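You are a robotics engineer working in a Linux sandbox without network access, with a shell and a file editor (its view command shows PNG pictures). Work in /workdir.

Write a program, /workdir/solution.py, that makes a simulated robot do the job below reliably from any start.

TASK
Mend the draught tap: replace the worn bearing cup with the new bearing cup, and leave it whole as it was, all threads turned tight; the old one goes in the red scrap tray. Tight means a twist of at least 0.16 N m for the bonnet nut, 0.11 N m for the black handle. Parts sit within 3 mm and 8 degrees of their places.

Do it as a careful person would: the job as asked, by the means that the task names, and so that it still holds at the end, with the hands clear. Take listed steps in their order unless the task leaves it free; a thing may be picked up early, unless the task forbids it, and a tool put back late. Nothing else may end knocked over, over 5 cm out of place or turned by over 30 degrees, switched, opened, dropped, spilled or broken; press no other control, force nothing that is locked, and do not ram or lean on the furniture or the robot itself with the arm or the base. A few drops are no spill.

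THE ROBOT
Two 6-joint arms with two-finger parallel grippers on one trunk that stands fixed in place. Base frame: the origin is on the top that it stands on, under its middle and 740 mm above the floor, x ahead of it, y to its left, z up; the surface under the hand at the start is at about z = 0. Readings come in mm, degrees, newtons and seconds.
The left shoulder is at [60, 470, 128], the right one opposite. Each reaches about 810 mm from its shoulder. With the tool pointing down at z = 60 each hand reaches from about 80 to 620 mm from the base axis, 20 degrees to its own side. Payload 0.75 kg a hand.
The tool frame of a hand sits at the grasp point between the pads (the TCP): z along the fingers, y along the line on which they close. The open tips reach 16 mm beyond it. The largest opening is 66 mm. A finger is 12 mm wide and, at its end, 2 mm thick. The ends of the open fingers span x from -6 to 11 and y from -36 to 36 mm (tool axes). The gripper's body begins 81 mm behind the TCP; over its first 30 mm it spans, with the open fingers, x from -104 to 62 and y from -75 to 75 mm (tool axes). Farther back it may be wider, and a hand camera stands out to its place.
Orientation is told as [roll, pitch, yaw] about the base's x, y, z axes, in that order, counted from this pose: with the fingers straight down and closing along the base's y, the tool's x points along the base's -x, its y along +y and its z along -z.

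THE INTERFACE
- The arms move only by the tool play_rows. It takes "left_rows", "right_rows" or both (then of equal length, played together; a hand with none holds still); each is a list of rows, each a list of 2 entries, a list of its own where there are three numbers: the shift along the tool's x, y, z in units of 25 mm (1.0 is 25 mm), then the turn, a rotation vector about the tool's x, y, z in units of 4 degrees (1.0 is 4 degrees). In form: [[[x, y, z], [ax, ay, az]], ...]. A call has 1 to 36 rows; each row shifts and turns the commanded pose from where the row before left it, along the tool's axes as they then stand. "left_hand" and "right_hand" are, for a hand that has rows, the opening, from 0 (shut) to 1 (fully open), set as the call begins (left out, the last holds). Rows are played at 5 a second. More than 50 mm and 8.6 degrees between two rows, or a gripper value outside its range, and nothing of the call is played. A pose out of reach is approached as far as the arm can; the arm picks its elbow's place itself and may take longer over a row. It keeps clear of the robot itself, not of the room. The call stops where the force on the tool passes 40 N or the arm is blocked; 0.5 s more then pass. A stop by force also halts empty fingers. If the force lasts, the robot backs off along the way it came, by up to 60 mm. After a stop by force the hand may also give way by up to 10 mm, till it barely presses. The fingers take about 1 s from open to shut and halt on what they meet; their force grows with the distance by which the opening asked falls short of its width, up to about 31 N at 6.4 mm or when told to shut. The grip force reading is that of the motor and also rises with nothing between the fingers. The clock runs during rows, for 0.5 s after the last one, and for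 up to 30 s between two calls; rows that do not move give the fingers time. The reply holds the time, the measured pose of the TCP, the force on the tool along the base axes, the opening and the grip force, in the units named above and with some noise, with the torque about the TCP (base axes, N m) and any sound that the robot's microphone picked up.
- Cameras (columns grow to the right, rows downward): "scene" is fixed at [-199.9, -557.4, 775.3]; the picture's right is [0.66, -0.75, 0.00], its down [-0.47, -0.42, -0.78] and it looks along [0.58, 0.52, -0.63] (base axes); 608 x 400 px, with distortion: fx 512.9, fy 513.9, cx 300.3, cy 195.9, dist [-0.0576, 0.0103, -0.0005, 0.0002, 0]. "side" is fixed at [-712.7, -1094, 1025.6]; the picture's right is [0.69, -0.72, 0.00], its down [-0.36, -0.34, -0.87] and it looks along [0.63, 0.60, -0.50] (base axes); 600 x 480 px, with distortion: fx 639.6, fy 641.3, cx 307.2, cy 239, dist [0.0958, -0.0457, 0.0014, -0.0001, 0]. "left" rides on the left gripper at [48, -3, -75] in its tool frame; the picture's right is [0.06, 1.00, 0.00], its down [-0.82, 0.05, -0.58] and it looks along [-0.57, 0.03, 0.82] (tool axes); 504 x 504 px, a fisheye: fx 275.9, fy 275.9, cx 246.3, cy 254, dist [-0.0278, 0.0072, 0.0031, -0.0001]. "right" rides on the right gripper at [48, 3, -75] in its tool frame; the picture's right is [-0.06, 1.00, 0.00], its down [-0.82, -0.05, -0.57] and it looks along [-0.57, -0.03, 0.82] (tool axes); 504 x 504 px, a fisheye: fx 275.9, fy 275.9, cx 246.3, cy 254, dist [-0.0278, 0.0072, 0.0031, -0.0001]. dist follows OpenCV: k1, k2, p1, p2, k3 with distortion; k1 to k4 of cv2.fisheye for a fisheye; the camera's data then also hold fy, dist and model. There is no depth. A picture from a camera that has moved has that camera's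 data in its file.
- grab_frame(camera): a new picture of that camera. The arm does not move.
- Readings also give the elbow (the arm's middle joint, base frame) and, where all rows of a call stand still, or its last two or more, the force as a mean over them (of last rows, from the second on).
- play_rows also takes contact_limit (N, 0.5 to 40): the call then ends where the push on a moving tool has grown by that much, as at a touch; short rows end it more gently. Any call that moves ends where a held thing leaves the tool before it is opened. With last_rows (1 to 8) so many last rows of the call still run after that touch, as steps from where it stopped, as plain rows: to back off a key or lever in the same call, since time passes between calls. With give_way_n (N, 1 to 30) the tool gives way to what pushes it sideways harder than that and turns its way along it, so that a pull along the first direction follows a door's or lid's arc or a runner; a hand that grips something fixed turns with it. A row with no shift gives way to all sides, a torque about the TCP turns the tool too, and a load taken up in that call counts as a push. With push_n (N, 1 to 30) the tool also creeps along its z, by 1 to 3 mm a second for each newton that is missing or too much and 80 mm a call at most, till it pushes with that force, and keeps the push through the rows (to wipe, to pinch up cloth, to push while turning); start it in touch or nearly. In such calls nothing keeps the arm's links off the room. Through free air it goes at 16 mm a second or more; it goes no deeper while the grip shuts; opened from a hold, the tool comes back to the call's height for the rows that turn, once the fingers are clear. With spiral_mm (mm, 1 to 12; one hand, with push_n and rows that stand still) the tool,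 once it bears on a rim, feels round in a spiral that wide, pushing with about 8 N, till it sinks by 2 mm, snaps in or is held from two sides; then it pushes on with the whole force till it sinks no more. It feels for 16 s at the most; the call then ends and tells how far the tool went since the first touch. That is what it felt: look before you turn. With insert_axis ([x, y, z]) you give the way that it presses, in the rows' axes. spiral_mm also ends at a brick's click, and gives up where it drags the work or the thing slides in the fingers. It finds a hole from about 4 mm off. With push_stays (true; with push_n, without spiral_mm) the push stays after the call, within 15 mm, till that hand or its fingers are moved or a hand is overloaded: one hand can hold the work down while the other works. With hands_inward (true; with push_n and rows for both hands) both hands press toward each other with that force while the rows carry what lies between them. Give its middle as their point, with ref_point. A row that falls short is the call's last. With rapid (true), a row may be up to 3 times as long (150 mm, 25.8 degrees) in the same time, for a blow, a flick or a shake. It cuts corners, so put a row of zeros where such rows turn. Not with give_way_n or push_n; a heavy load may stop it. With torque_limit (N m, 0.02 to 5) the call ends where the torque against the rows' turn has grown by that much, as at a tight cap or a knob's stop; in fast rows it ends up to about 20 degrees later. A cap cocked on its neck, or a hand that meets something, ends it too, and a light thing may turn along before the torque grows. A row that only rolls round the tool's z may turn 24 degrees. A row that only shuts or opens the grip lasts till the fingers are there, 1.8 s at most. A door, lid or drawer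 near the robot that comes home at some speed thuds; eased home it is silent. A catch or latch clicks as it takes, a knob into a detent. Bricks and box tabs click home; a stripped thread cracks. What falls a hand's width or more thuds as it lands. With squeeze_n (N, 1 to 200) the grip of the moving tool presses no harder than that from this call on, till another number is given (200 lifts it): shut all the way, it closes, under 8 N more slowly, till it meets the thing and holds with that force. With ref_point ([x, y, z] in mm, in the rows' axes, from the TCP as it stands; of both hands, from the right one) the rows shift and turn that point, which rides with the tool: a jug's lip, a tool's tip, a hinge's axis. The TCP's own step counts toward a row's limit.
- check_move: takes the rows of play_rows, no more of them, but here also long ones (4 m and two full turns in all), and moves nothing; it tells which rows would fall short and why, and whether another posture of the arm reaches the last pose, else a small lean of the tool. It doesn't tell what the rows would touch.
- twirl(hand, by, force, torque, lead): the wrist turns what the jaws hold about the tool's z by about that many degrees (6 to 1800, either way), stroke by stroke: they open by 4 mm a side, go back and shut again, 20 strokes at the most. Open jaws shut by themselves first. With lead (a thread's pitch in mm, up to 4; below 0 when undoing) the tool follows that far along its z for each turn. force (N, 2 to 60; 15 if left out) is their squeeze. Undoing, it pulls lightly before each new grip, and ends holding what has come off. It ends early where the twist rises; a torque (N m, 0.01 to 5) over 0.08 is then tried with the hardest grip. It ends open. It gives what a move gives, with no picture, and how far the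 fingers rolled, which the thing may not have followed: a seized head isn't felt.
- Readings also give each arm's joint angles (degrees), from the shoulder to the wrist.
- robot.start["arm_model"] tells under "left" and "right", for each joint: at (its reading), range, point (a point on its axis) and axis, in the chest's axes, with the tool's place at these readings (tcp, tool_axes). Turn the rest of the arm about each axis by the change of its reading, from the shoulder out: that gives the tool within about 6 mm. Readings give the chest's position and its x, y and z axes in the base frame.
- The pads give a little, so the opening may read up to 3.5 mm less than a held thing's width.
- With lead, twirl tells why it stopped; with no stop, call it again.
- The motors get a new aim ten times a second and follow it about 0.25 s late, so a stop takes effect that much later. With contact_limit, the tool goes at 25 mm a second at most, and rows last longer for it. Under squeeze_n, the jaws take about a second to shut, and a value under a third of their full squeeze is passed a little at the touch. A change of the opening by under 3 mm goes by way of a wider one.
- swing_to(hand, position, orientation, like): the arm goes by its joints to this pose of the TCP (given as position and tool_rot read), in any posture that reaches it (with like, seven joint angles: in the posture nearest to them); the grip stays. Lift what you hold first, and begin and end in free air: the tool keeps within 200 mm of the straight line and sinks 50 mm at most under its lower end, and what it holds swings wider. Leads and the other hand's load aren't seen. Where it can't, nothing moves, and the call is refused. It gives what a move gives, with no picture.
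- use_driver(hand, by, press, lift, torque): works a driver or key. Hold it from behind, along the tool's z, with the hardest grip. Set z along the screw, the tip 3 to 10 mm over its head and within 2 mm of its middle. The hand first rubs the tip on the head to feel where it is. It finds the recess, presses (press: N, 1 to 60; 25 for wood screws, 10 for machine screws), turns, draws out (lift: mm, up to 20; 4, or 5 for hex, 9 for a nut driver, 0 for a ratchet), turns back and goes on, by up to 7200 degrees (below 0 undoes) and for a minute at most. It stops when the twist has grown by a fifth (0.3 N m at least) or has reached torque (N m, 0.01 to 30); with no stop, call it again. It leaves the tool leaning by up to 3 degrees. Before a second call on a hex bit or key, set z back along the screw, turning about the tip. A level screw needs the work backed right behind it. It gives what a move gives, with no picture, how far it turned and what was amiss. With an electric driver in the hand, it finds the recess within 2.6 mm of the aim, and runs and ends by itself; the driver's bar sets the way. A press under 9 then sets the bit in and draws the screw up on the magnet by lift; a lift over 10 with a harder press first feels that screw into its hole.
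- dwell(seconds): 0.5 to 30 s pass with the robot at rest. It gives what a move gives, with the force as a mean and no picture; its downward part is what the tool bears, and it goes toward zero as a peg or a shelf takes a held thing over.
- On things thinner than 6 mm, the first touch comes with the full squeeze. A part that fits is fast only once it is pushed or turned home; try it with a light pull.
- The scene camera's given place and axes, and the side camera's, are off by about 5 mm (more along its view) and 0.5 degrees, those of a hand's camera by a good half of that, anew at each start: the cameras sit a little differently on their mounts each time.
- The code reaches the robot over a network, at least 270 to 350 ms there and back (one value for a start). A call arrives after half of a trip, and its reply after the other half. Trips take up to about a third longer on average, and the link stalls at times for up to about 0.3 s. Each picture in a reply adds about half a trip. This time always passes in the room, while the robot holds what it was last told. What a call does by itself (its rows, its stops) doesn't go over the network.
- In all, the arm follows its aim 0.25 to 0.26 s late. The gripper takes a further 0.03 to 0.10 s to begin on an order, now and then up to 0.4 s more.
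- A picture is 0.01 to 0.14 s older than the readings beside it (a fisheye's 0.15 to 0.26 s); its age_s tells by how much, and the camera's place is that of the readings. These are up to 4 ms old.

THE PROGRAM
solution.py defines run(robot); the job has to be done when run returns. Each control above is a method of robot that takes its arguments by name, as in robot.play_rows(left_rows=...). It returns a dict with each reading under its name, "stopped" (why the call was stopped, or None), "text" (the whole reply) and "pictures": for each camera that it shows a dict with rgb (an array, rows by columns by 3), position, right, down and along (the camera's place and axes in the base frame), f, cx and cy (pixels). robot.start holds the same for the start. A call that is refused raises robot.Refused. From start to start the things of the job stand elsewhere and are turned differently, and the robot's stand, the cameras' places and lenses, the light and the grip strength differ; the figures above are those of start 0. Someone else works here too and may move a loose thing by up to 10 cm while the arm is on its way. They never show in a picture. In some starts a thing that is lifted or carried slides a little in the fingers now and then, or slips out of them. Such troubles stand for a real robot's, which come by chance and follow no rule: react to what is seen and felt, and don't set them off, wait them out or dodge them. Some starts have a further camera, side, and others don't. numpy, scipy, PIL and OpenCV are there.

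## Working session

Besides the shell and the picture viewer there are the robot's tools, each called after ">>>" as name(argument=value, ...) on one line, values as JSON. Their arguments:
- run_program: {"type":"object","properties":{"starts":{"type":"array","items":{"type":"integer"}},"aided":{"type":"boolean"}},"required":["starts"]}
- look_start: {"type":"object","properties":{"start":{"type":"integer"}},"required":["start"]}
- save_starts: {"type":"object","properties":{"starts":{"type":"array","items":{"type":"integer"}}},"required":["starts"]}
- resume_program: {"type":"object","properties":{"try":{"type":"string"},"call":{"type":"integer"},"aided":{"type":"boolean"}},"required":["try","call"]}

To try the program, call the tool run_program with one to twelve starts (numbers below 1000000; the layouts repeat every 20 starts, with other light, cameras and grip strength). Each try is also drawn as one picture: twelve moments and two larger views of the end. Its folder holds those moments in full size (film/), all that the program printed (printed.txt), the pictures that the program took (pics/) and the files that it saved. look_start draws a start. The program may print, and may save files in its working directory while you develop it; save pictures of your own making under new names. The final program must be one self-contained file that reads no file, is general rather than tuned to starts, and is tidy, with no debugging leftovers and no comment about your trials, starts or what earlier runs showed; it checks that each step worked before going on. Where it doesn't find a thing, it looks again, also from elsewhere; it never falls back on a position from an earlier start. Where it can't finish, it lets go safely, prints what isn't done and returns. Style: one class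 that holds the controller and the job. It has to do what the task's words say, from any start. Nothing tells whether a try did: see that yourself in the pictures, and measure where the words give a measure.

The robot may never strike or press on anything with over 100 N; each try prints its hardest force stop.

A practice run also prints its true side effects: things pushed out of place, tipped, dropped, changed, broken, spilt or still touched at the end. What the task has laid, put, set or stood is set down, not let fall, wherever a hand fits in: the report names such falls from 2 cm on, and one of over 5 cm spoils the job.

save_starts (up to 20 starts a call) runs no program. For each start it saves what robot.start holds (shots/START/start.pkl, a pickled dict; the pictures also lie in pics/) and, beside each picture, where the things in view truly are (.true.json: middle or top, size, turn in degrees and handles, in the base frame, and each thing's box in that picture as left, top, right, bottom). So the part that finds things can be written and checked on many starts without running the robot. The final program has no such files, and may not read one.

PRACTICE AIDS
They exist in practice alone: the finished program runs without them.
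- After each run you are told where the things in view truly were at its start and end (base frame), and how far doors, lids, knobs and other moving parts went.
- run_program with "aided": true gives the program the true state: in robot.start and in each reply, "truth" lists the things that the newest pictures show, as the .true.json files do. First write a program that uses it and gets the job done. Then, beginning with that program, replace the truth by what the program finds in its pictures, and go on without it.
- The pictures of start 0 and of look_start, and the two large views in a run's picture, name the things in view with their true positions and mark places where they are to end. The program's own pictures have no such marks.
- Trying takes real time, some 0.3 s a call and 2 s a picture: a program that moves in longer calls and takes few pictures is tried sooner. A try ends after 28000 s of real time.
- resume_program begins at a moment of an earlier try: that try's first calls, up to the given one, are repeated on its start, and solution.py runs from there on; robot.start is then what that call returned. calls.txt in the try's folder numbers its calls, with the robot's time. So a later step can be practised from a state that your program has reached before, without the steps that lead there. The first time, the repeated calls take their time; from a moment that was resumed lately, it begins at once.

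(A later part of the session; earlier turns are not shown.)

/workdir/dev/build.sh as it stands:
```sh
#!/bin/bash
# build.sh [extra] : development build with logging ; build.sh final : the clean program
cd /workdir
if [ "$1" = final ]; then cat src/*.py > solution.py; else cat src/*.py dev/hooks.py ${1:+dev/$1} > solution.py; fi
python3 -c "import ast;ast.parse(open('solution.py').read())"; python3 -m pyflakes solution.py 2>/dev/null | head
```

```bash
cd /workdir; sed -n 1,300p src/40_job.py
```

```text
    # ------------------------------------------------------------ gripping

    def shut_on(self, arm, part, width):
        self.play(arm, [arm.aim], opening=0)
        if abs(arm.opening - width) > 3:
            self.barred.append(self.tool(arm))
            raise Mishap(f"the fingers did not close on the {part.name}")
        arm.part, arm.width = part, width

    def grip(self, arm, part, foot, view=None):
        """Take hold of a part whose foot stands here, as a picture just taken shows it or else by the arm's model."""
        error = np.zeros(6) if view is None else difference(view.tool, self.tool(arm))
        self.shut_on(arm, part, part.width)
        tool, height = nudged(self.tool(arm), error), min(part.grip, 0.6 * part.height)
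        arm.hold = held_pose(apply(np.linalg.inv(tool), foot + UP * height), UP @ tool[:3, :3], height)

    def let_go(self, arm, gap=26):
        opening, arm.part = arm.opening + gap, None
        self.play(arm, [arm.aim], opening=opening)

    def check_hold(self, arm):
        """See how the part lies in the fingers; gives the picture."""
        view = self.look(arm)
        arm.hold = find_held(view, arm.part, arm.hold)
        return view

    def grip_pose(self, arm, part, foot, yaw):
        """The tool pose around a standing part; a thin ring is taken by the middle of the fingertips."""
        pose = upright(foot + UP * part.grip, yaw) @ frame(origin=[0 if part.thread else -2, 0, 0])
        return off_table(within_reach(arm, pose, foot + UP * part.height / 2), part)

    def stance(self, arm, part, pose, spare=28):
        """A score for a pose of the hand round a part, with so much opening to spare: high where the hand has room,
        the joints are at ease, the fingertips are level and nothing has barred the way before."""
        joints, points = posture(arm, pose), gripper_points(2 * part.radius + spare)
        if joints is None:
            return -np.inf
        gap, tips = self.room(apply(pose, points), part), points[:, 2] > -25
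        strain = shortfall(np.r_[joints[[2, 4]], arm.limits[4:, 1] - np.abs(joints[4:])], [0.35, 0.8, 0.35, 0.25]).sum()
        return (np.interp(gap[~tips].min(), [-10, 5, 30], [-100, 5, 30]) + np.interp(gap[tips].min(), [0, 5, 12], [-12, 2.5, 6])
                - 2 * abs(joints[5]) - 50 * strain - 150 * abs(pose[2, 1]) - 20 * self.bars(pose))

    def best_grip(self, arm, part, foot):
        """The score and the yaw of the clearest and most upright way to stand the hand round a part."""
        poses = {yaw: self.grip_pose(arm, part, foot, yaw) for yaw in range(-180, 180, 15)}
        return max((self.stance(arm, part, pose) - 0.6 * lean_of(pose), yaw) for yaw, pose in poses.items())

    def best_tilt(self, arm, part, middle, ways):
        """The score, yaw and tilt of the best of some ways to take a part by its middle. An untilted hand may lean."""
        poses = {way: tilted(part, middle, *way) for way in ways}
        return max((self.stance(arm, part, pose if tilt else within_reach(arm, pose, middle), 16), yaw, tilt)
                   for (yaw, tilt), pose in poses.items())

    def best_arm(self, part, foot):
        return max(self.arms, key=lambda arm: self.best_grip(arm, part, foot)[0] + 10 * (arm is self.work))

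    # ------------------------------------------------------------ on the table

    def free_spot(self, *arms, clearance=60, reach=545):
        """A free place on the table near the tap that these arms reach well."""
        cost = (np.abs(level_distance(CHART, 0) - 150) + 6 * shortfall(self.room(CHART), clearance)
                + 2 * shortfall(self.from_paper, 160) + 4 * shortfall(level_distance(CHART, self.base()[:3, 3]), 200))
        for arm in arms:
            span = level_distance(CHART, shoulder(arm))
            cost += 0.3 * span + 4 * (shortfall(reach, span) + shortfall(span, 270))
        return CHART[np.unravel_index(cost.argmin(), cost.shape)]

    def spots(self, view, part, near, reach):
        """What spot_part gives, less what lies on the tap, the leaflet or another part."""
        others = [(foot, other.radius + 4) for other, foot in self.places.items() if other.name != part.name]
        return [(score, foot) for score, foot in spot_part(view, part, near, reach)
                if on_chart(self.from_paper, foot) > 10
                and all(level_distance(foot, other) > gap for other, gap in others + [(np.zeros(3), 45)])]

    def find_part(self, view, part, near):
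        return confirm_part(view, part, [near] + [foot for _, foot in self.spots(view, part, near, 140)])

    def sightings(self, shapes, views):
        """Places where these pictures may show one of these shapes, likeliest first; one tried in vain counts for less."""
        spots = [(score ** 3 / 2 ** sum(np.linalg.norm(pose[:3, 3] - foot) < 50 for pose in self.barred), foot)
                 for view in views for shape in shapes for score, foot in self.spots(view, shape, np.zeros(3), 600)]
        places = []
        while len(places) < 3:
            weights = [own + sum(weight for weight, other in spots if level_distance(foot, other) < 20) for own, foot in spots]
            if max(weights, default=0) < 0.2:
                break
            places.append(spots[int(np.argmax(weights))][1])
            spots = [spot for spot in spots if level_distance(spot[1], places[-1]) >= 25]
        return places

    def look_over(self, arm, part, place):
        over = place * [1, 1, 0] + UP * (130 + 80 * (level_distance(place, 0) < 120))
        self.travel(self.use(arm), self.grip_pose(arm, part, over, self.best_grip(arm, part, over)[1]), opening=FULL_OPENING)
        return self.look(arm)

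    def search(self, part):
        """Places where a part may stand or lie: seen from over where it was last, then from all round."""
        shapes = (part, lump(part))
        yield from self.sightings(shapes, [self.look_over(self.best_arm(part, self.last_seen), part, self.last_seen)])[:1]
        for arm in (self.work, self.other(self.work)):
            self.use(arm)
            views = []
            for place in LOOKOUTS:
                self.travel(arm, self.before_chest(arm, *place), opening=FULL_OPENING)
                views.append(self.look(arm))
                self.chart(views[-1])
            yield from self.sightings(shapes, views)

    def examine(self, arm, part, near):
        """What how_it_lies makes of a place, seen from three sides."""
        over = near + UP * (80 + 18 * (level_distance(near, 0) < 115))
        yaw, views = self.best_grip(arm, part, over)[1], []
        for turn in (0, 60, -60, 120, -120):
            pose = self.grip_pose(arm, part, over, yaw + turn)
            if len(views) < 3 and (turn == 0 or self.stance(arm, part, pose) > 5):
                self.travel(arm, pose, opening=FULL_OPENING)
                views.append(self.look(arm))
        spots = self.sightings((part, lump(part)), views)
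        for spot in [spot for spot in spots if level_distance(spot, near) < 50] + [near]:
            found = how_it_lies(views, part, spot)
            if found:
                return found
        return None

    def turn_over(self, arm, part, middle, axis):
        """Turn a part that lies or stands on its head by a quarter, with the hand tilted to one side and then to
        the other, and put it down in the open. Where the hand has no room for that, or the part stands, it is
        only moved, if need be by its ends. Gives the part's new axis."""
        del self.places[part]
        spot, lies = self.free_spot(arm, clearance=130, reach=480), abs(axis[2]) < 0.5
        ways, width = ways_across(axis, TILT, -TILT), part.width
        score, yaw, tilt = self.best_tilt(arm, part, middle, (ways[0], ways[-1]) if lies and part.thread else ways)
        turns = bool(axis[2] < 0.5 and score > (28 if level_distance(middle, spot) > 25 else 10))
        if not turns:
            score, yaw, tilt = self.best_tilt(arm, part, middle, ways_across(axis, 0, 25, -25))
            endwise = self.best_tilt(arm, part, middle, ways_across(np.cross(axis, UP), 0, 25, -25))
            if lies and part is not HANDLE and endwise[0] > score + 12:
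                (score, yaw, tilt), width = endwise, part.height - 1
        if score < -90:
            raise Unfinished(f"the {part.name} lies where no hand fits in")
        pose = off_table(within_reach(arm, tilted(part, middle, yaw, tilt), middle), part)
        self.travel(arm, within_reach(arm, shifted(pose, 60 * UP), middle + 60 * UP), opening=2 * part.radius + 16)
        self.lower_to(arm, pose)
        self.shut_on(arm, part, width)
        tool, height = self.tool(arm), (part.height if lies == turns else part.width + 1) / 2
        arm.hold = held_pose(apply(np.linalg.inv(tool), middle), UP @ tool[:3, :3] * [-1 if turns else 1, 0, 1], height)
        self.rise(arm, 75)
        yaw = max(range(-180, 180, 15), key=lambda yaw: sum(
            self.best_tilt(arm, part, spot + UP * height, [(yaw, tilt)])[0] for tilt in (TILT, -TILT)))
        self.travel(arm, self.tool_for(arm, spot + UP * 40, yaw))
        self.set_down(arm, spot, yaw)
        return self.tool(arm)[:3, :3] @ (axis @ tool[:3, :3])

    def stand_up(self, part, near):
        """Look closely at a place and get the part there onto its foot, with room round it. Tells whether it is there."""
        expected, arm = np.zeros(3), self.best_arm(part, near)
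        for _ in range(8):
            found = self.examine(self.use(arm), part, near)
            if not found and not expected.any():
                return False
            if not found:
                break
            middle, axis = found
            self.places[part] = self.last_seen = middle * [1, 1, 0]
            if axis[2] > 0.5 and (expected.any() or max(self.best_grip(one, part, self.last_seen)[0] for one in self.arms) > 0):
                return True
            mine, others = (self.best_tilt(one, part, middle, ways_across(axis, 0))[0] for one in (arm, self.other(arm)))
            if others > mine + 20:
                arm = self.other(arm)
            else:
                expected = self.turn_over(arm, part, middle, -axis if axis[:2] @ expected[:2] < -0.5 else axis)
                arm = self.best_arm(part, self.places[part])
            near = self.places[part]
        raise Mishap(f"the {part.name} does not stay standing")

    def whereabouts(self, part):
        """Places where a part stands: where it was left, else where a search finds it and stands it up."""
        if part in self.places:
            yield self.places[part]
            self.last_seen = self.places.pop(part)
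        for near in self.search(part):
            if self.stand_up(part, near):
                yield self.places[part]
                del self.places[part]

    def close_in(self, part, foot, taker):
        """Follow a part with the camera and grip it. Gives the arm, or None where the part is not there."""
        arm = None
        for tries in range(9):
            if arm is None:
                arm = self.use(taker or self.best_arm(part, foot))
                yaw = self.best_grip(arm, part, foot)[1]
                self.travel(arm, self.grip_pose(arm, part, foot + UP * 75, yaw), opening=2 * part.radius + 28)
                seen = self.find_part(self.look(arm), part, foot)
                if seen is None:
                    return None
                moved, foot = level_distance(seen, foot), seen
                self.places[part] = foot
                if moved > 4:
                    arm = None
                    continue
            self.lower_to(arm, self.grip_pose(arm, part, foot, yaw))
            view = self.look(arm)
            seen = self.find_part(view, part, foot)
            if seen is not None:
                self.places[part] = foot = seen
                miss = difference(self.grip_pose(arm, part, foot, yaw), view.tool)[3:] @ rotation(UP * np.radians(yaw))
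                if (np.abs(miss) < np.array([1.8, 3.5, 2.5]) * np.clip(tries / 2, 1, 2.2)).all():
                    self.grip(arm, part, foot, view)
                    return arm
            if seen is None or level_distance(miss, 0) > 8:
                self.rise(arm, part.grip + 75)
                arm = None
        raise Mishap(f"the hand did not get round the {part.name}")

    def pick_up(self, part, taker=None):
        for foot in self.whereabouts(part):
            arm = self.close_in(part, foot, taker)
            if arm:
                self.rise(arm, part.grip + 45)
                self.check_hold(arm)
                self.places.pop(part)
                return arm
        raise Unfinished(f"the {part.name} was not found")

    def hover(self, arm, spot):
        """Carry the held part to above a place; gives the yaw to set it down with."""
        yaw = self.best_grip(arm, arm.part, spot)[1]
        self.travel(arm, self.tool_for(arm, spot + UP * 60, yaw))
        return yaw

    def set_down(self, arm, spot, yaw):
        """Lower the held part until it stands, let go and draw back; gives a picture of it."""
        part = arm.part
        self.lower_to(arm, self.tool_for(arm, spot + UP * 7, yaw), within=4)
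        self.feel_down(arm, spot[2])
        if self.foot(arm)[2] > spot[2] + 12:
            raise Mishap(f"something is in the way of the {part.name}")
        self.places[part] = self.foot(arm) * [1, 1, 0]
        self.let_go(arm)
        self.rise(arm, part.grip + 70)
        return self.look(arm)

    def put_aside(self, arm, *takers):
        """Stand the held part on a free place of the table."""
        part, spot = arm.part, self.free_spot(arm, *takers)
        yaw = self.hover(arm, spot)
        self.check_hold(arm)
        seen = self.find_part(self.set_down(arm, spot, yaw), part, self.places[part])
        if seen is None:
            raise Mishap(f"the {part.name} does not stand where it was put")
        self.places[part] = seen

    # ------------------------------------------------------------ at the tap

    def at_tap(self, arm, aside, back, height):
        """The pose, looking across the tap, with the TCP or the held part's foot off the lever's axis by so much."""
        return self.tool_for(arm, np.array([-aside, arm.side * back, height], float), -90 * arm.side)

    def reach_round(self, arm, part):
        """Stand the open fingers around a part on the tap; the handle is entered from the side."""
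        pose = self.grip_pose(arm, part, UP * part.seat, -90 * arm.side)
        if part is HANDLE:
            self.travel(arm, self.at_tap(arm, 0, 85, pose[2, 3]), opening=FULL_OPENING)
            self.move(arm, pose)
            self.look(arm)
            self.settle_at(arm, pose)
        else:
            self.travel(arm, self.at_tap(arm, 0, 0, LEVER_TOP + 35), opening=2 * part.radius + 28)
            self.look(arm)
            self.lower_to(arm, pose)

    def leave_tap(self, arm):
        """Draw the open hand back from the tap."""
        if HANDLE in self.stack:
            self.roll(arm, self.side_roll(arm))
            self.move(arm, self.at_tap(arm, 0, 85, self.tool(arm)[2, 3]))
        else:
            self.rise(arm, LEVER_TOP + 25)

    def side_roll(self, arm):
        """The roll that makes the hand look across the tap."""
        return arm.side * np.degrees(posture(arm, self.at_tap(arm, 0, 0, LEVER_TOP))[5]) - self.rolled(arm)

    def regrip(self, arm, roll, recentre=False):
        """Open, roll the wrist to this angle, and shut again on the same part."""
        part, hold = arm.part, arm.hold
        self.let_go(arm, 22)
        self.roll(arm, roll - self.rolled(arm))
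        if recentre:
            self.look(arm)
            self.settle_at(arm, upright(UP * (part.seat + part.grip + 3), bearing_of(-self.tool(arm)[:3, 0])), 1.0, 2)
        self.grip(arm, part, UP * part.seat)
        arm.hold = hold

    def unscrew(self, arm):
        """Undo the held part stroke by stroke until a light pull lifts it."""
        part, turned = arm.part, 0
        while turned < part.thread.run + 2400:
            self.regrip(arm, -ROLL_END)
```

```bash
cd /workdir; sed -n 300,560p src/40_job.py
```

```text
            self.regrip(arm, -ROLL_END)
            self.roll(arm, 2 * ROLL_END, PITCH)
            turned += 2 * ROLL_END
            if turned > part.thread.run + 200:
                aim, before = arm.aim, arm.read[2, 3]
                while arm.aim[2, 3] < aim[2, 3] + 22 and arm.force[2] > -10:
                    self.shift(arm, 6 * UP, 3)
                    if arm.read[2, 3] > before + 5:
                        return
                self.play(arm, line(arm.aim, aim, 4))
        raise Unfinished(f"the {part.name} does not come off")

    def take_off(self, part):
        """Take the topmost part off the tap."""
        arm = self.use(self.work)
        self.reach_round(arm, part)
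        self.grip(arm, part, UP * part.seat)
        if part.thread:
            self.unscrew(arm)
        self.rise(arm, LEVER_TOP + 18 + arm.hold[2, 3], 8)
        self.stack.remove(part)
        return arm

    def find_lever(self, arm):
        """See from three sides where the tip of the loose lever leans to."""
        self.travel(arm, self.at_tap(arm, 0, 25, LEVER_TOP + 25), opening=FULL_OPENING)
        tips = []
        for turn in (0, 35, -35):
            yaw = turn - 90 * arm.side
            self.move(arm, self.tool_for(arm, circle(-25, 162, np.radians(yaw)), yaw))
            tip, support = fit_upright(hues(self.look(arm)), LEVER, np.zeros(3), 3.5)
            tips.append(tip * [1, 1, 0] * (support > 0.4))
        self.rise(arm, LEVER_TOP + 25)
        return np.median(tips, 0)

    def feel_round(self, arm, pose, height):
        """Where the held part has stopped above this height, press toward the pose in widening circles.
        Tells whether it has sunk."""
        aim, angles = nudged(self.aim_for(arm, pose), arm.droop), np.linspace(0, 2 * np.pi, 8, endpoint=False)
        radius = 2
        while radius < 9 and self.foot(arm)[2] > height:
            if radius > 2 and arm.force[2] < 4:
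                aim = shifted(aim, -2.5 * UP)
            radius += 1
            self.play(arm, line(arm.aim, aim, 10)[:-1] + [shifted(aim, step) for step in circle(radius, 0, angles)])
        if radius > 2:
            self.play(arm, [shifted(aim, step) for step in circle(np.linspace(radius, 0, 16), 0, np.tile(angles, 2))])
        return self.foot(arm)[2] <= height

    def thread_on(self, arm, tip):
        """Slide the held part over the lever's tip and down until it rests."""
        def at_height(place, height):
            return self.tool_for(arm, place + UP * height, -90 * arm.side)
        part, axis = arm.part, np.zeros(3)
        mouth, rest = 0, part.seat
        if part.thread:
            mouth, rest = part.thread.mouth, part.seat + (part.thread.run + 170) * PITCH / 360
        entry = LEVER_TOP - mouth
        self.travel(arm, self.at_tap(arm, 70, 0, LEVER_TOP + 22))
        self.check_hold(arm)
        self.move(arm, at_height(tip, LEVER_TOP + 22))
        for _ in range(2):
            offset = self.lower_to(arm, at_height(tip, entry + 2), mouth + 18, 0.7)
            self.move(arm, at_height(tip, entry - 9), offset, 2.5)
            if self.feel_round(arm, at_height(tip, entry - 9), entry - 3.5):
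                break
        else:
            raise Mishap(f"the {part.name} does not go over the lever's tip")
        if rest + 5 < self.foot(arm)[2]:
            self.move(arm, at_height(axis, rest + 5), offset, 5)
        self.feel_down(arm, rest)
        if not self.feel_round(arm, at_height(axis, rest - 2), rest + (6 if part in (WASHER, COLLAR) else 3.5)):
            raise Mishap(f"the {part.name} does not come down to its seat")

    def tighten(self, arm, run):
        """Screw the held part down, briskly for so many degrees and then by feel, until its twist is reached."""
        part, turned, idle, twists = arm.part, 0, [], []
        self.regrip(arm, ROLL_END, True)
        while turned < part.thread.run + 1200:
            left = self.rolled(arm) + ROLL_END
            if left < 12:
                self.regrip(arm, ROLL_END)
                twists = []
                continue
            step = 4 if twists and twists[-1] > 0.06 else np.clip(run - turned, 12, min(left, 165))
            self.roll(arm, -step, PITCH, 16, 3)
            turned += step
            twists.append(arm.twist - np.median(idle or [0.08]))
            if twists[-1] < 0.06:
                idle.append(arm.twist)
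            if np.mean(twists[-2:]) > part.thread.twist or (len(twists) > 14 and min(twists[-14:]) > 0.06):
                if max(twists) < part.thread.twist - 0.06:
                    raise Mishap(f"the fingers slip on the {part.name} before it is tight")
                self.roll(arm, 12)
                return
        raise Mishap(f"the {part.name} does not get tight")

    # ------------------------------------------------------------ the steps

    def strip(self, part):
        """Take a part off the tap and stand it on the table."""
        if part in self.stack:
            self.put_aside(self.take_off(part))
        elif part not in self.places:
            self.put_aside(self.pick_up(part))

    def seek_tray(self):
        """Look round until the tray's place is known."""
        for arm, place in itertools.product((self.work, self.other(self.work)), LOOKOUTS):
            if self.tray is None:
                self.travel(self.use(arm), self.before_chest(arm, *place))
                self.chart(self.look(arm))
        if self.tray is None:
            raise Unfinished("the scrap tray was not found")

    def in_tray(self, part, view):
        """Whether the part is in the tray, as a picture from over the tray shows it."""
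        self.spot_tray(view)
        self.seek_tray()
        return shows_in_tray(view, part, self.tray)

    def scrap(self, part):
        """Put the worn part into the tray, by way of the table where only the other arm reaches the tray."""
        self.seek_tray()
        if part not in self.stack and self.in_tray(part, self.look_over(self.best_arm(part, self.tray), part, self.tray)):
            return
        arm = self.take_off(part) if part in self.stack else self.pick_up(part)
        for _ in range(5):
            self.seek_tray()
            taker = self.best_arm(part, self.tray)
            if taker is not arm and level_distance(self.tray, shoulder(arm)) > 655:
                self.put_aside(self.use(arm), taker)
                arm = self.pick_up(part, taker)
            expected, yaw = self.tray, self.hover(self.use(arm), self.tray + UP * 4)
            self.spot_tray(self.check_hold(arm))
            if self.tray is not None and level_distance(expected, self.tray) < 20:
                if not self.in_tray(part, self.set_down(arm, self.tray + UP * 4, yaw)):
                    raise Mishap(f"the {part.name} does not show in the tray")
                return
        raise Mishap("the tray did not stay put")

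    def refit(self, part):
        """Put a part back on the tap."""
        arm, run = self.work, 0
        if part in self.stack:
            self.reach_round(self.use(arm), part)
            self.grip(arm, part, UP * part.seat)
        else:
            tip = self.find_lever(self.use(arm))
            taker = self.pick_up(part)
            if taker is not arm or lean_of(arm.hold) > 6:
                self.put_aside(taker, arm)
                self.pick_up(part, arm)
            self.thread_on(arm, tip)
            self.stack.add(part)
            run = part.thread.run if part.thread else 0
        if part.thread:
            self.tighten(arm, run)
        self.let_go(arm, 40 if part.thread else 26)
        self.leave_tap(arm)

    def straighten(self, part):
        """Pinch the handle from two sides until it stands over its place."""
        arm = self.use(self.work)
        for _ in range(4):
            self.travel(arm, self.at_tap(arm, 0, 45, part.seat + part.grip + 30), opening=FULL_OPENING)
            foot, support = fit_upright(self.look(arm), part, UP * part.seat, 6)
            if support > 0.4 and level_distance(foot, 0) < 1.8:
                return
            self.reach_round(arm, part)
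            for turn in (90, -90):
                self.grip(arm, part, UP * part.seat)
                self.let_go(arm, 40)
                self.roll(arm, arm.side * turn)
            self.leave_tap(arm)
        raise Unfinished(f"the {part.name} does not stand straight")

    def free_hands(self):
        """Stand on the table what a hand carries, and bring the hands into the open."""
        for arm in sorted(self.arms, key=lambda arm: arm.parked):
            if arm.part and arm.part not in self.stack:
                self.rise(arm, LEVER_TOP + 18 + arm.hold[2, 3])
                self.put_aside(self.use(arm))
            elif level_distance(self.tool(arm)[:3, 3], 0) < 25:
                self.let_go(arm, 30)
                self.leave_tap(arm)
            elif not arm.parked:
                self.let_go(arm, 20)
                self.rise(arm, 110)

    def recover(self, part):
        """Free the hands, and feel whether a part that was last at the tap sits on it or has caught on the lever's tip."""
        self.free_hands()
        self.last_seen = self.places.pop(part, self.last_seen)
        if part not in self.stack and level_distance(self.last_seen, 0) > 40:
            return
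        arm = self.use(self.work)
        self.stack.add(part)
        self.reach_round(arm, part)
        self.play(arm, [arm.aim], opening=0)
        seated = abs(arm.opening - part.width) < 3
        self.let_go(arm, 40 if part.thread or not seated else 26)
        if not seated and not part.thread:
            self.rise(arm, LEVER_TOP + 4)
            self.play(arm, [arm.aim], opening=0)
            if arm.opening > part.width - 3:
                self.grip(arm, part, UP * (LEVER_TOP - 10))
                self.stack.remove(part)
                return self.free_hands()
            self.let_go(arm)
        self.leave_tap(arm)
        if not seated:
            self.stack.remove(part)

    def attempt(self, step, part):
        """Do a step, and after a mishap recover and do it again."""
        trouble, self.last_seen = None, np.zeros(3)
        for _ in range(7):
            try:
                if trouble:
                    self.recover(part)
                return step(part)
            except Mishap as mishap:
                trouble = str(mishap)
                print(f"Trying again: {trouble}.")
        raise Unfinished(trouble)

    def mend(self):
        for arm in self.arms:
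            self.orient(arm)
        self.work = self.use(min(self.arms, key=lambda arm: level_distance(shoulder(arm), 0)))
        for foot in self.sightings([NEW_CUP], self.overviews)[:1]:
            self.places[NEW_CUP] = foot
        while self.steps:
            self.attempt(*self.steps[0])
            del self.steps[0]
        self.park(self.work)

    def give_up(self, trouble):
        """Let go safely and say what is left to do."""
        print(f"Giving up: {trouble}.")
        print("Not done:", ", ".join(f"{step.__name__} the {part.name}" for step, part in self.steps) or "clear the hands")
        try:
            if self.work:
                self.free_hands()
                for arm in self.arms:
                    self.park(arm)
        except (Mishap, Unfinished, self.robot.Refused) as further:
            print(f"The hands may not be clear: {further}.")


def run(robot):
    mender = TapMender(robot)
    try:
        mender.mend()
    except (Mishap, Unfinished, robot.Refused) as trouble:
        mender.give_up(trouble)
```

```bash
cd /workdir; cp -r src dev/src_043; dev/build.sh z1.py
```

```text
(no output)
```

>>> run_program(starts=[168,169,171,165,183,184,185,186], aided=true)

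```text
start 168: the program ran to its end; ended at 1501 s after 700 calls; force stops 0; side effects: none; picture: runs/044_start168/film.png
truly, at the start (base frame, mm): new bearing cup middle [414.0, -35.0, 9.0], turned 34.0 degrees; brass collar middle [345.0, 70.0, 130.0], turned -90.0 degrees; bonnet nut middle [345.0, 70.0, 109.0], turned -90.0 degrees; black handle middle [345.0, 70.0, 174.0], turned -90.0 degrees; tap scrap top [355.0, -220.0, 4.0], turned -90.0 degrees; red scrap tray middle [355.0, -220.0, 14.0], turned -90.0 degrees; leaflet middle [559.0, -90.0, 133.0], turned -91.0 degrees; peg board middle [345.0, 320.0, 16.0], turned -90.0 degrees
truly, at the end (base frame, mm): new bearing cup middle [345.0, 70.0, 103.0], turned 27.0 degrees; brass collar middle [345.0, 70.0, 130.0], turned 89.0 degrees; bonnet nut middle [345.0, 70.0, 109.0], turned -54.0 degrees; black handle middle [345.0, 70.0, 174.0], turned 27.0 degrees; worn bearing cup middle [355.0, -222.0, 13.0], turned 178.0 degrees; tap scrap top [355.0, -220.0, 4.0], turned -90.0 degrees; peg board middle [345.0, 320.0, 16.0], turned -90.0 degrees; red scrap tray middle [355.0, -220.0, 14.0], turned -90.0 degrees
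Trying again: the brass collar left the fingers.
Trying again: the worn bearing cup left the fingers.
Trying again: the brass collar left the fingers.
Trying again: the black handle left the fingers.

start 169: the program ran to its end; ended at 1216 s after 587 calls; force stops 0; side effects: tap cup worn was dropped, not set down; picture: runs/044_start169/film.png
truly, at the start (base frame, mm): new bearing cup middle [196.0, -228.0, 9.0], turned -1.0 degrees; brass collar middle [245.0, -30.0, 130.0], turned -90.0 degrees; bonnet nut middle [245.0, -30.0, 109.0], turned -90.0 degrees; black handle middle [245.0, -30.0, 174.0], turned -90.0 degrees; tap scrap top [255.0, -320.0, 4.0], turned -90.0 degrees; leaflet middle [507.0, -341.0, 133.0], turned -101.0 degrees; red scrap tray middle [255.0, -320.0, 14.0], turned -90.0 degrees; peg board middle [245.0, 220.0, 16.0], turned -90.0 degrees
truly, at the end (base frame, mm): new bearing cup middle [245.0, -30.0, 103.0], turned -37.0 degrees; brass collar middle [245.0, -30.0, 131.0], turned 75.0 degrees; bonnet nut middle [245.0, -30.0, 109.0], turned 13.0 degrees; black handle middle [245.0, -30.0, 174.0], turned -62.0 degrees; worn bearing cup middle [252.0, -304.0, 13.0], turned -146.0 degrees; tap scrap top [255.0, -320.0, 4.0], turned -90.0 degrees; red scrap tray middle [255.0, -320.0, 14.0], turned -90.0 degrees; leaflet middle [507.0, -341.0, 133.0], turned -101.0 degrees; peg board middle [245.0, 220.0, 16.0], turned -90.0 degrees
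Trying again: the worn bearing cup left the fingers.
Trying again: the new bearing cup left the fingers.
Trying again: the brass collar left the fingers.
Trying again: the black handle left the fingers.

start 171: the program ran to its end; ended at 1154 s after 539 calls; force stops 0; side effects: none; picture: runs/044_start171/film.png
truly, at the start (base frame, mm): new bearing cup middle [377.0, -157.0, 9.0], turned -31.0 degrees; brass collar middle [345.0, 20.0, 130.0], turned -90.0 degrees; bonnet nut middle [345.0, 20.0, 109.0], turned -90.0 degrees; black handle middle [345.0, 20.0, 174.0], turned -90.0 degrees; tap scrap top [221.0, -40.0, 4.0], turned -38.0 degrees; red scrap tray middle [221.0, -40.0, 14.0], turned -38.0 degrees; peg board middle [345.0, 270.0, 16.0], turned -90.0 degrees; leaflet middle [574.0, -218.0, 133.0], turned -95.0 degrees
truly, at the end (base frame, mm): ball lever middle [345.0, 20.0, 111.0], turned -89.0 degrees; new bearing cup middle [345.0, 20.0, 103.0], turned 0.0 degrees; friction washer middle [-30.0, 219.0, 4.0], turned 81.0 degrees; brass collar middle [190.0, 81.0, 6.0], turned -75.0 degrees; bonnet nut middle [109.0, 173.0, 16.0], turned 31.0 degrees; black handle middle [455.0, 81.0, 12.0], turned 161.0 degrees; worn bearing cup middle [221.0, -47.0, 13.0], turned 128.0 degrees; tap scrap top [221.0, -40.0, 4.0], turned -38.0 degrees; red scrap tray middle [221.0, -40.0, 14.0], turned -38.0 degrees; peg board middle [347.0, 272.0, 16.0], turned -89.0 degrees; leaflet middle [574.0, -218.0, 133.0], turned -95.0 degrees
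Trying again: the black handle left the fingers.
Trying again: the bonnet nut left the fingers.
Trying again: the worn bearing cup left the fingers.
Trying again: the friction washer left the fingers.
Trying again: the left hand does not come to its place.
Trying again: the left arm was stopped: it does not follow its aim.
Trying again: the left arm was stopped: it does not follow its aim.
Trying again: the left arm was stopped: it does not follow its aim.
Trying again: the left arm was stopped: it does not follow its aim.
Trying again: the left arm was stopped: it does not follow its aim.
Traceback (most recent call last):
  File "solution.py", line 1869, in run
    try: s.mend()
         ~~~~~~^^
  File "solution.py", line 1686, in mend
    self.attempt(*self.steps[0])
    ~~~~~~~~~~~~^^^^^^^^^^^^^^^^
  File "solution.py", line 1677, in attempt
    raise Unfinished(trouble)
<run_path>.Unfinished: the left arm was stopped: it does not follow its aim

Giving up: the left arm was stopped: it does not follow its aim.
Not done: refit the friction washer, refit the bonnet nut, refit the brass collar, refit the black handle, straighten the black handle

start 165: the program ran to its end; ended at 1327 s after 642 calls; force stops 0; side effects: none; picture: runs/044_start165/film.png
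truly, at the start (base frame, mm): new bearing cup middle [141.0, -136.0, 9.0], turned 158.0 degrees; brass collar middle [245.0, -30.0, 130.0], turned -90.0 degrees; bonnet nut middle [245.0, -30.0, 109.0], turned -90.0 degrees; black handle middle [245.0, -30.0, 174.0], turned -90.0 degrees; tap scrap top [275.0, -191.0, 4.0], turned 84.0 degrees; red scrap tray middle [275.0, -191.0, 14.0], turned 84.0 degrees; peg board middle [245.0, 220.0, 16.0], turned -90.0 degrees; leaflet middle [560.0, -202.0, 133.0], turned -88.0 degrees
truly, at the end (base frame, mm): new bearing cup middle [245.0, -30.0, 103.0], turned -159.0 degrees; brass collar middle [245.0, -30.0, 130.0], turned -134.0 degrees; bonnet nut middle [245.0, -30.0, 109.0], turned 12.0 degrees; black handle middle [245.0, -30.0, 174.0], turned -12.0 degrees; worn bearing cup middle [275.0, -187.0, 13.0], turned -135.0 degrees; tap scrap top [275.0, -191.0, 4.0], turned 84.0 degrees; peg board middle [245.0, 220.0, 16.0], turned -90.0 degrees; red scrap tray middle [275.0, -191.0, 14.0], turned 84.0 degrees; leaflet middle [560.0, -202.0, 133.0], turned -88.0 degrees
Trying again: the black handle left the fingers.
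Trying again: the friction washer left the fingers.
Trying again: the new bearing cup left the fingers.
Trying again: the brass collar left the fingers.

start 183: the program ran to its end; ended at 1487 s after 710 calls; force stops 0; side effects: none; picture: runs/044_start183/film.png
truly, at the start (base frame, mm): new bearing cup middle [310.0, -230.0, 9.0], turned -139.0 degrees; brass collar middle [345.0, -30.0, 130.0], turned -90.0 degrees; bonnet nut middle [345.0, -30.0, 109.0], turned -90.0 degrees; black handle middle [345.0, -30.0, 174.0], turned -90.0 degrees; tap scrap top [355.0, -320.0, 4.0], turned -90.0 degrees; red scrap tray middle [355.0, -320.0, 14.0], turned -90.0 degrees; leaflet middle [519.0, -348.0, 133.0], turned -91.0 degrees; peg board middle [345.0, 220.0, 16.0], turned -90.0 degrees
truly, at the end (base frame, mm): new bearing cup middle [345.0, -30.0, 103.0], turned -166.0 degrees; brass collar middle [345.0, -30.0, 130.0], turned -77.0 degrees; bonnet nut middle [345.0, -30.0, 109.0], turned -111.0 degrees; black handle middle [345.0, -30.0, 174.0], turned 179.0 degrees; worn bearing cup middle [358.0, -319.0, 13.0], turned -46.0 degrees; tap scrap top [355.0, -320.0, 4.0], turned -90.0 degrees; red scrap tray middle [355.0, -320.0, 14.0], turned -90.0 degrees; leaflet middle [519.0, -348.0, 133.0], turned -91.0 degrees; peg board middle [345.0, 220.0, 16.0], turned -90.0 degrees
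Trying again: the bonnet nut left the fingers.
Trying again: the new bearing cup left the fingers.
Trying again: the brass collar left the fingers.
Trying again: the black handle left the fingers.

start 184: the program ran to its end; ended at 1967 s after 901 calls; force stops 0; side effects: none; picture: runs/044_start184/film.png
truly, at the start (base frame, mm): new bearing cup middle [333.0, -218.0, 9.0], turned -79.0 degrees; brass collar middle [345.0, 70.0, 130.0], turned -90.0 degrees; bonnet nut middle [345.0, 70.0, 109.0], turned -90.0 degrees; black handle middle [345.0, 70.0, 174.0], turned -90.0 degrees; tap scrap top [375.0, -56.0, 4.0], turned -84.0 degrees; red scrap tray middle [375.0, -56.0, 14.0], turned -84.0 degrees; peg board middle [345.0, 320.0, 16.0], turned -90.0 degrees; leaflet middle [603.0, -217.0, 133.0], turned -99.0 degrees
truly, at the end (base frame, mm): brass collar middle [345.0, 70.0, 130.0], turned -136.0 degrees; bonnet nut middle [345.0, 70.0, 109.0], turned 141.0 degrees; black handle middle [345.0, 70.0, 174.0], turned -91.0 degrees; worn bearing cup middle [376.0, -57.0, 13.0], turned -57.0 degrees; tap scrap top [375.0, -56.0, 4.0], turned -85.0 degrees; peg board middle [345.0, 320.0, 16.0], turned -90.0 degrees; leaflet middle [603.0, -217.0, 133.0], turned -99.0 degrees
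Trying again: the brass collar left the fingers.
Trying again: the left hand does not come to its place.
Trying again: the left hand does not come to its place.
Trying again: the bonnet nut left the fingers.
Trying again: the new bearing cup left the fingers.
Trying again: the bonnet nut left the fingers.
Trying again: the fingers did not close on the bonnet nut.

start 185: the program ran to its end; ended at 815 s after 384 calls; force stops 0; side effects: none; picture: runs/044_start185/film.png
truly, at the start (base frame, mm): new bearing cup middle [141.0, -136.0, 9.0], turned 158.0 degrees; brass collar middle [245.0, -30.0, 130.0], turned -90.0 degrees; bonnet nut middle [245.0, -30.0, 109.0], turned -90.0 degrees; black handle middle [245.0, -30.0, 174.0], turned -90.0 degrees; tap scrap top [275.0, -191.0, 4.0], turned 84.0 degrees; red scrap tray middle [275.0, -191.0, 14.0], turned 84.0 degrees; leaflet middle [560.0, -202.0, 133.0], turned -88.0 degrees; peg board middle [245.0, 220.0, 16.0], turned -90.0 degrees
truly, at the end (base frame, mm): ball lever middle [245.0, -30.0, 111.0], turned -90.0 degrees; new bearing cup middle [245.0, -30.0, 103.0], turned 131.0 degrees; friction washer middle [22.0, -61.0, 4.0], turned -55.0 degrees; brass collar middle [97.0, -198.0, 6.0], turned -150.0 degrees; bonnet nut middle [278.0, -314.0, 16.0], turned -49.0 degrees; black handle middle [171.0, -198.0, 38.0], turned -58.0 degrees; worn bearing cup middle [280.0, -186.0, 13.0], turned -136.0 degrees; tap scrap top [277.0, -191.0, 4.0], turned 83.0 degrees; peg board middle [245.0, 220.0, 16.0], turned -90.0 degrees; red scrap tray middle [277.0, -191.0, 14.0], turned 83.0 degrees; leaflet middle [560.0, -202.0, 133.0], turned -88.0 degrees
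Trying again: the worn bearing cup left the fingers.
Trying again: the new bearing cup left the fingers.
Trying again: the friction washer left the fingers.
Traceback (most recent call last):
  File "solution.py", line 1869, in run
    try: s.mend()
         ~~~~~~^^
  File "solution.py", line 1686, in mend
    self.attempt(*self.steps[0])
    ~~~~~~~~~~~~^^^^^^^^^^^^^^^^
  File "solution.py", line 1673, in attempt
    return step(part)
  File "solution.py", line 1855, in g
    try: return f(self, *a, **k)
                ~^^^^^^^^^^^^^^^
  File "solution.py", line 1601, in refit
    taker = self.pick_up(part)
  File "solution.py", line 1855, in g
    try: return f(self, *a, **k)
                ~^^^^^^^^^^^^^^^
  File "solution.py", line 1369, in pick_up
    for foot in self.whereabouts(part):
                ~~~~~~~~~~~~~~~~^^^^^^
  File "solution.py", line 1334, in whereabouts
    if self.stand_up(part, near):
       ~~~~~~~~~~~~~^^^^^^^^^^^^
  File "solution.py", line 1855, in g
    try: return f(self, *a, **k)
                ~^^^^^^^^^^^^^^^
  File "solution.py", line 1323, in stand_up
    expected = self.turn_over(arm, part, middle, -axis if axis[:2] @ expected[:2] < -0.5 else axis)
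  File "solution.py", line 1855, in g
    try: return f(self, *a, **k)
                ~^^^^^^^^^^^^^^^
  File "solution.py", line 1292, in turn_over
    raise Unfinished(f"the {part.name} lies where no hand fits in")
<run_path>.Unfinished: the friction washer lies where no hand fits in

Giving up: the friction washer lies where no hand fits in.
Not done: refit the friction washer, refit the bonnet nut, refit the brass collar, refit the black handle, straighten the black handle

start 186: the program ran to its end; ended at 1230 s after 515 calls; force stops 0; side effects: none; picture: runs/044_start186/film.png
truly, at the start (base frame, mm): new bearing cup middle [381.0, -69.0, 9.0], turned 105.0 degrees; brass collar middle [345.0, 70.0, 130.0], turned -90.0 degrees; bonnet nut middle [345.0, 70.0, 109.0], turned -90.0 degrees; black handle middle [345.0, 70.0, 174.0], turned -90.0 degrees; tap scrap top [355.0, -220.0, 4.0], turned -90.0 degrees; red scrap tray middle [355.0, -220.0, 14.0], turned -90.0 degrees; peg board middle [345.0, 320.0, 16.0], turned -90.0 degrees; leaflet middle [597.0, -78.0, 133.0], turned -77.0 degrees
truly, at the end (base frame, mm): ball lever middle [345.0, 70.0, 111.0], turned -88.0 degrees; new bearing cup middle [381.0, -69.0, 9.0], turned 105.0 degrees; friction washer middle [211.0, 237.0, 4.0], turned -12.0 degrees; brass collar middle [198.0, 60.0, 6.0], turned 141.0 degrees; bonnet nut middle [200.0, 29.0, 16.0], turned -7.0 degrees; black handle middle [191.0, 196.0, 12.0], turned -128.0 degrees; worn bearing cup middle [345.0, 70.0, 103.0], turned -85.0 degrees; tap scrap top [355.0, -220.0, 4.0], turned -90.0 degrees; peg board middle [345.0, 320.0, 16.0], turned -90.0 degrees; red scrap tray middle [355.0, -220.0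, 14.0], turned -90.0 degrees
Trying again: the brass collar left the fingers.
Trying again: the bonnet nut left the fingers.
Trying again: the fingers did not close on the bonnet nut.
Trying again: the fingers did not close on the bonnet nut.
Trying again: the left hand does not come to its place.
Trying again: the friction washer left the fingers.
Trying again: the left hand does not come to its place.
Trying again: the left hand does not come to its place.
Trying again: the left hand does not come to its place.
Trying again: the left hand does not come to its place.
Trying again: the left hand does not come to its place.
Trying again: something is in the way of the friction washer.
Traceback (most recent call last):
  File "solution.py", line 1869, in run
    try: s.mend()
         ~~~~~~^^
  File "solution.py", line 1686, in mend
    self.attempt(*self.steps[0])
    ~~~~~~~~~~~~^^^^^^^^^^^^^^^^
  File "solution.py", line 1677, in attempt
    raise Unfinished(trouble)
<run_path>.Unfinished: something is in the way of the friction washer

Giving up: something is in the way of the friction washer.
Not done: strip the friction washer, scrap the worn bearing cup, refit the new bearing cup, refit the friction washer, refit the bonnet nut, refit the brass collar, refit the black handle, straighten the black handle
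```

```bash
cd /workdir; cat dev/lg.sh; wc -l runs/044_start186/log.txt; grep -n -E "DROP|Trying|MISHAP|how_it|lies|turn_over|stand_up" runs/044_start186/log.txt | cut -c1-220 | head -90
```

```text
#!/bin/bash
# lg.sh dir [from] : condensed log
sed -n "/${2:-.}/,\$p" /workdir/runs/$1/log.txt | grep -v '^  ! .*} stops so far[^a-z]*the hardest at [0-9]* N *$' | sed 's/  */ /g; s/\[ /[/g; s/-12 //g; s/\] \[0\./ ./g' | cut -c1-${3:-260}
257 runs/044_start186/log.txt
2:DROPS [('friction washer', 'strip'), ('brass collar', 'strip'), ('bonnet nut', 'strip'), ('worn bearing cup', 'scrap')]
32:DROPPING ('brass collar', 'strip') at [-147.3  116.1  186.8]
34:Trying again: the brass collar left the fingers.
40:  stand_up [91 t=202] brass collar [-74.  46.   0.]
43:    lies brass collar near [-72.  47.   0.] -> (array([-71.,  46.,   6.]), array([0., 0., 1.])) true (array([-71.,  46.,   6.]), 180, -127.0)
44:  turn_over [97 t=218] left brass collar [-71.  46.   6.] [0. 0. 1.]
51:    lies brass collar near [-250.  117.    0.] -> (array([-250.,  118.,    6.]), array([0., 0., 1.])) true (array([-249.,  117.,    6.]), 180, 43.0)
75:DROPPING ('bonnet nut', 'strip') at [-83.3  83.3 177.8]
77:Trying again: the bonnet nut left the fingers.
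83:  stand_up [188 t=410] bonnet nut [  27. -125.    0.]
86:    lies bonnet nut near [  27. -125.    0.] -> None true (array([-154.,   34.,   16.]), 180, 7.0)
88:  stand_up [208 t=458] bonnet nut [-143.6  140.8    0. ]
91:    lies bonnet nut near [-153.  149.    0.] -> (array([-144.5,  148. ,   17. ]), array([-0.7, -0.7,  0. ])) true (array([-154.,   34.,   16.]), 180, 7.0)
92:  turn_over [214 t=483] left bonnet nut [-144.5  148.    17. ] [-0.7 -0.7  0. ]
94:Trying again: the fingers did not close on the bonnet nut.
100:  stand_up [226 t=516] bonnet nut [  24.7 -122.     0. ]
103:    lies bonnet nut near [  24.7 -122.     0. ] -> None true (array([-154.,   34.,   16.]), 180, 7.0)
105:  stand_up [246 t=566] bonnet nut [-134.5  145.     0. ]
108:    lies bonnet nut near [-144.  146.    0.] -> (array([-132.1,  143.3,   17. ]), array([-0.7, -0.7,  0. ])) true (array([-154.,   34.,   16.]), 180, 7.0)
109:  turn_over [252 t=591] left bonnet nut [-132.1  143.3   17. ] [-0.7 -0.7  0. ]
111:Trying again: the fingers did not close on the bonnet nut.
117:  stand_up [263 t=621] bonnet nut [  25.  -121.5    0. ]
120:    lies bonnet nut near [  25.  -121.5    0. ] -> None true (array([-154.,   34.,   16.]), 180, 7.0)
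122:  stand_up [283 t=670] bonnet nut [-156.7   28.     0. ]
125:    lies bonnet nut near [-156.   26.    0.] -> (array([-155.,   34.,   15.]), array([-0., -0., -1.])) true (array([-154.,   34.,   16.]), 180, 7.0)
126:  turn_over [289 t=693] left bonnet nut [-155.   34.   15.] [-0. -0. -1.]
127:Trying again: the left hand does not come to its place.
133:  stand_up [300 t=729] bonnet nut [  25. -129.    0.]
136:    lies bonnet nut near [  25. -129.    0.] -> None true (array([-154.,   34.,   16.]), 180, 7.0)
138:  stand_up [320 t=775] bonnet nut [-160.2   33.3    0. ]
141:    lies bonnet nut near [-156.6   38.3    0. ] -> (array([-154.6,   34.3,   15. ]), array([-0., -0., -1.])) true (array([-154.,   34.,   16.]), 180, 7.0)
142:  turn_over [326 t=797] left bonnet nut [-154.6   34.3   15. ] [-0. -0. -1.]
149:    lies bonnet nut near [-247.4  123.1    0. ] -> (array([-248.4,  125.1,   15. ]), array([-0., -0., -1.])) true (array([-249.,  124.,   16.]), 180, -158.0)
150:  turn_over [355 t=869] left bonnet nut [-248.4  125.1   15. ] [-0. -0. -1.]
157:    lies bonnet nut near [-245.1  122.4    0. ] -> (array([-243.6,  124.8,   17. ]), array([-1. , -0.2,  0. ])) true (array([-244.,  123.,   17.]), 90, -75.0)
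158:  turn_over [383 t=930] left bonnet nut [-243.6  124.8   17. ] [-1.  -0.2  0. ]
165:    lies bonnet nut near [-243.5  119.     0. ] -> (array([-245.5,  122. ,   15. ]), array([0., 0., 1.])) true (array([-245.,  121.,   16.]), 0, -7.0)
188:DROPPING ('friction washer', 'strip') at [-131.6  171.1  188.8]
190:Trying again: the friction washer left the fingers.
196:  stand_up [451 t=1074] friction washer [-115.  192.    0.]
199:    lies friction washer near [-116.  192.    0.] -> (array([-116. ,  192. ,    3.5]), array([0., 0., 1.])) true (array([-116.,  191.,    4.]), 0, 5.0)
209:Trying again: the left hand does not come to its place.
214:Trying again: the left hand does not come to its place.
219:Trying again: the left hand does not come to its place.
224:Trying again: the left hand does not come to its place.
229:Trying again: the left hand does not come to its place.
236:Trying again: something is in the way of the friction washer.
```

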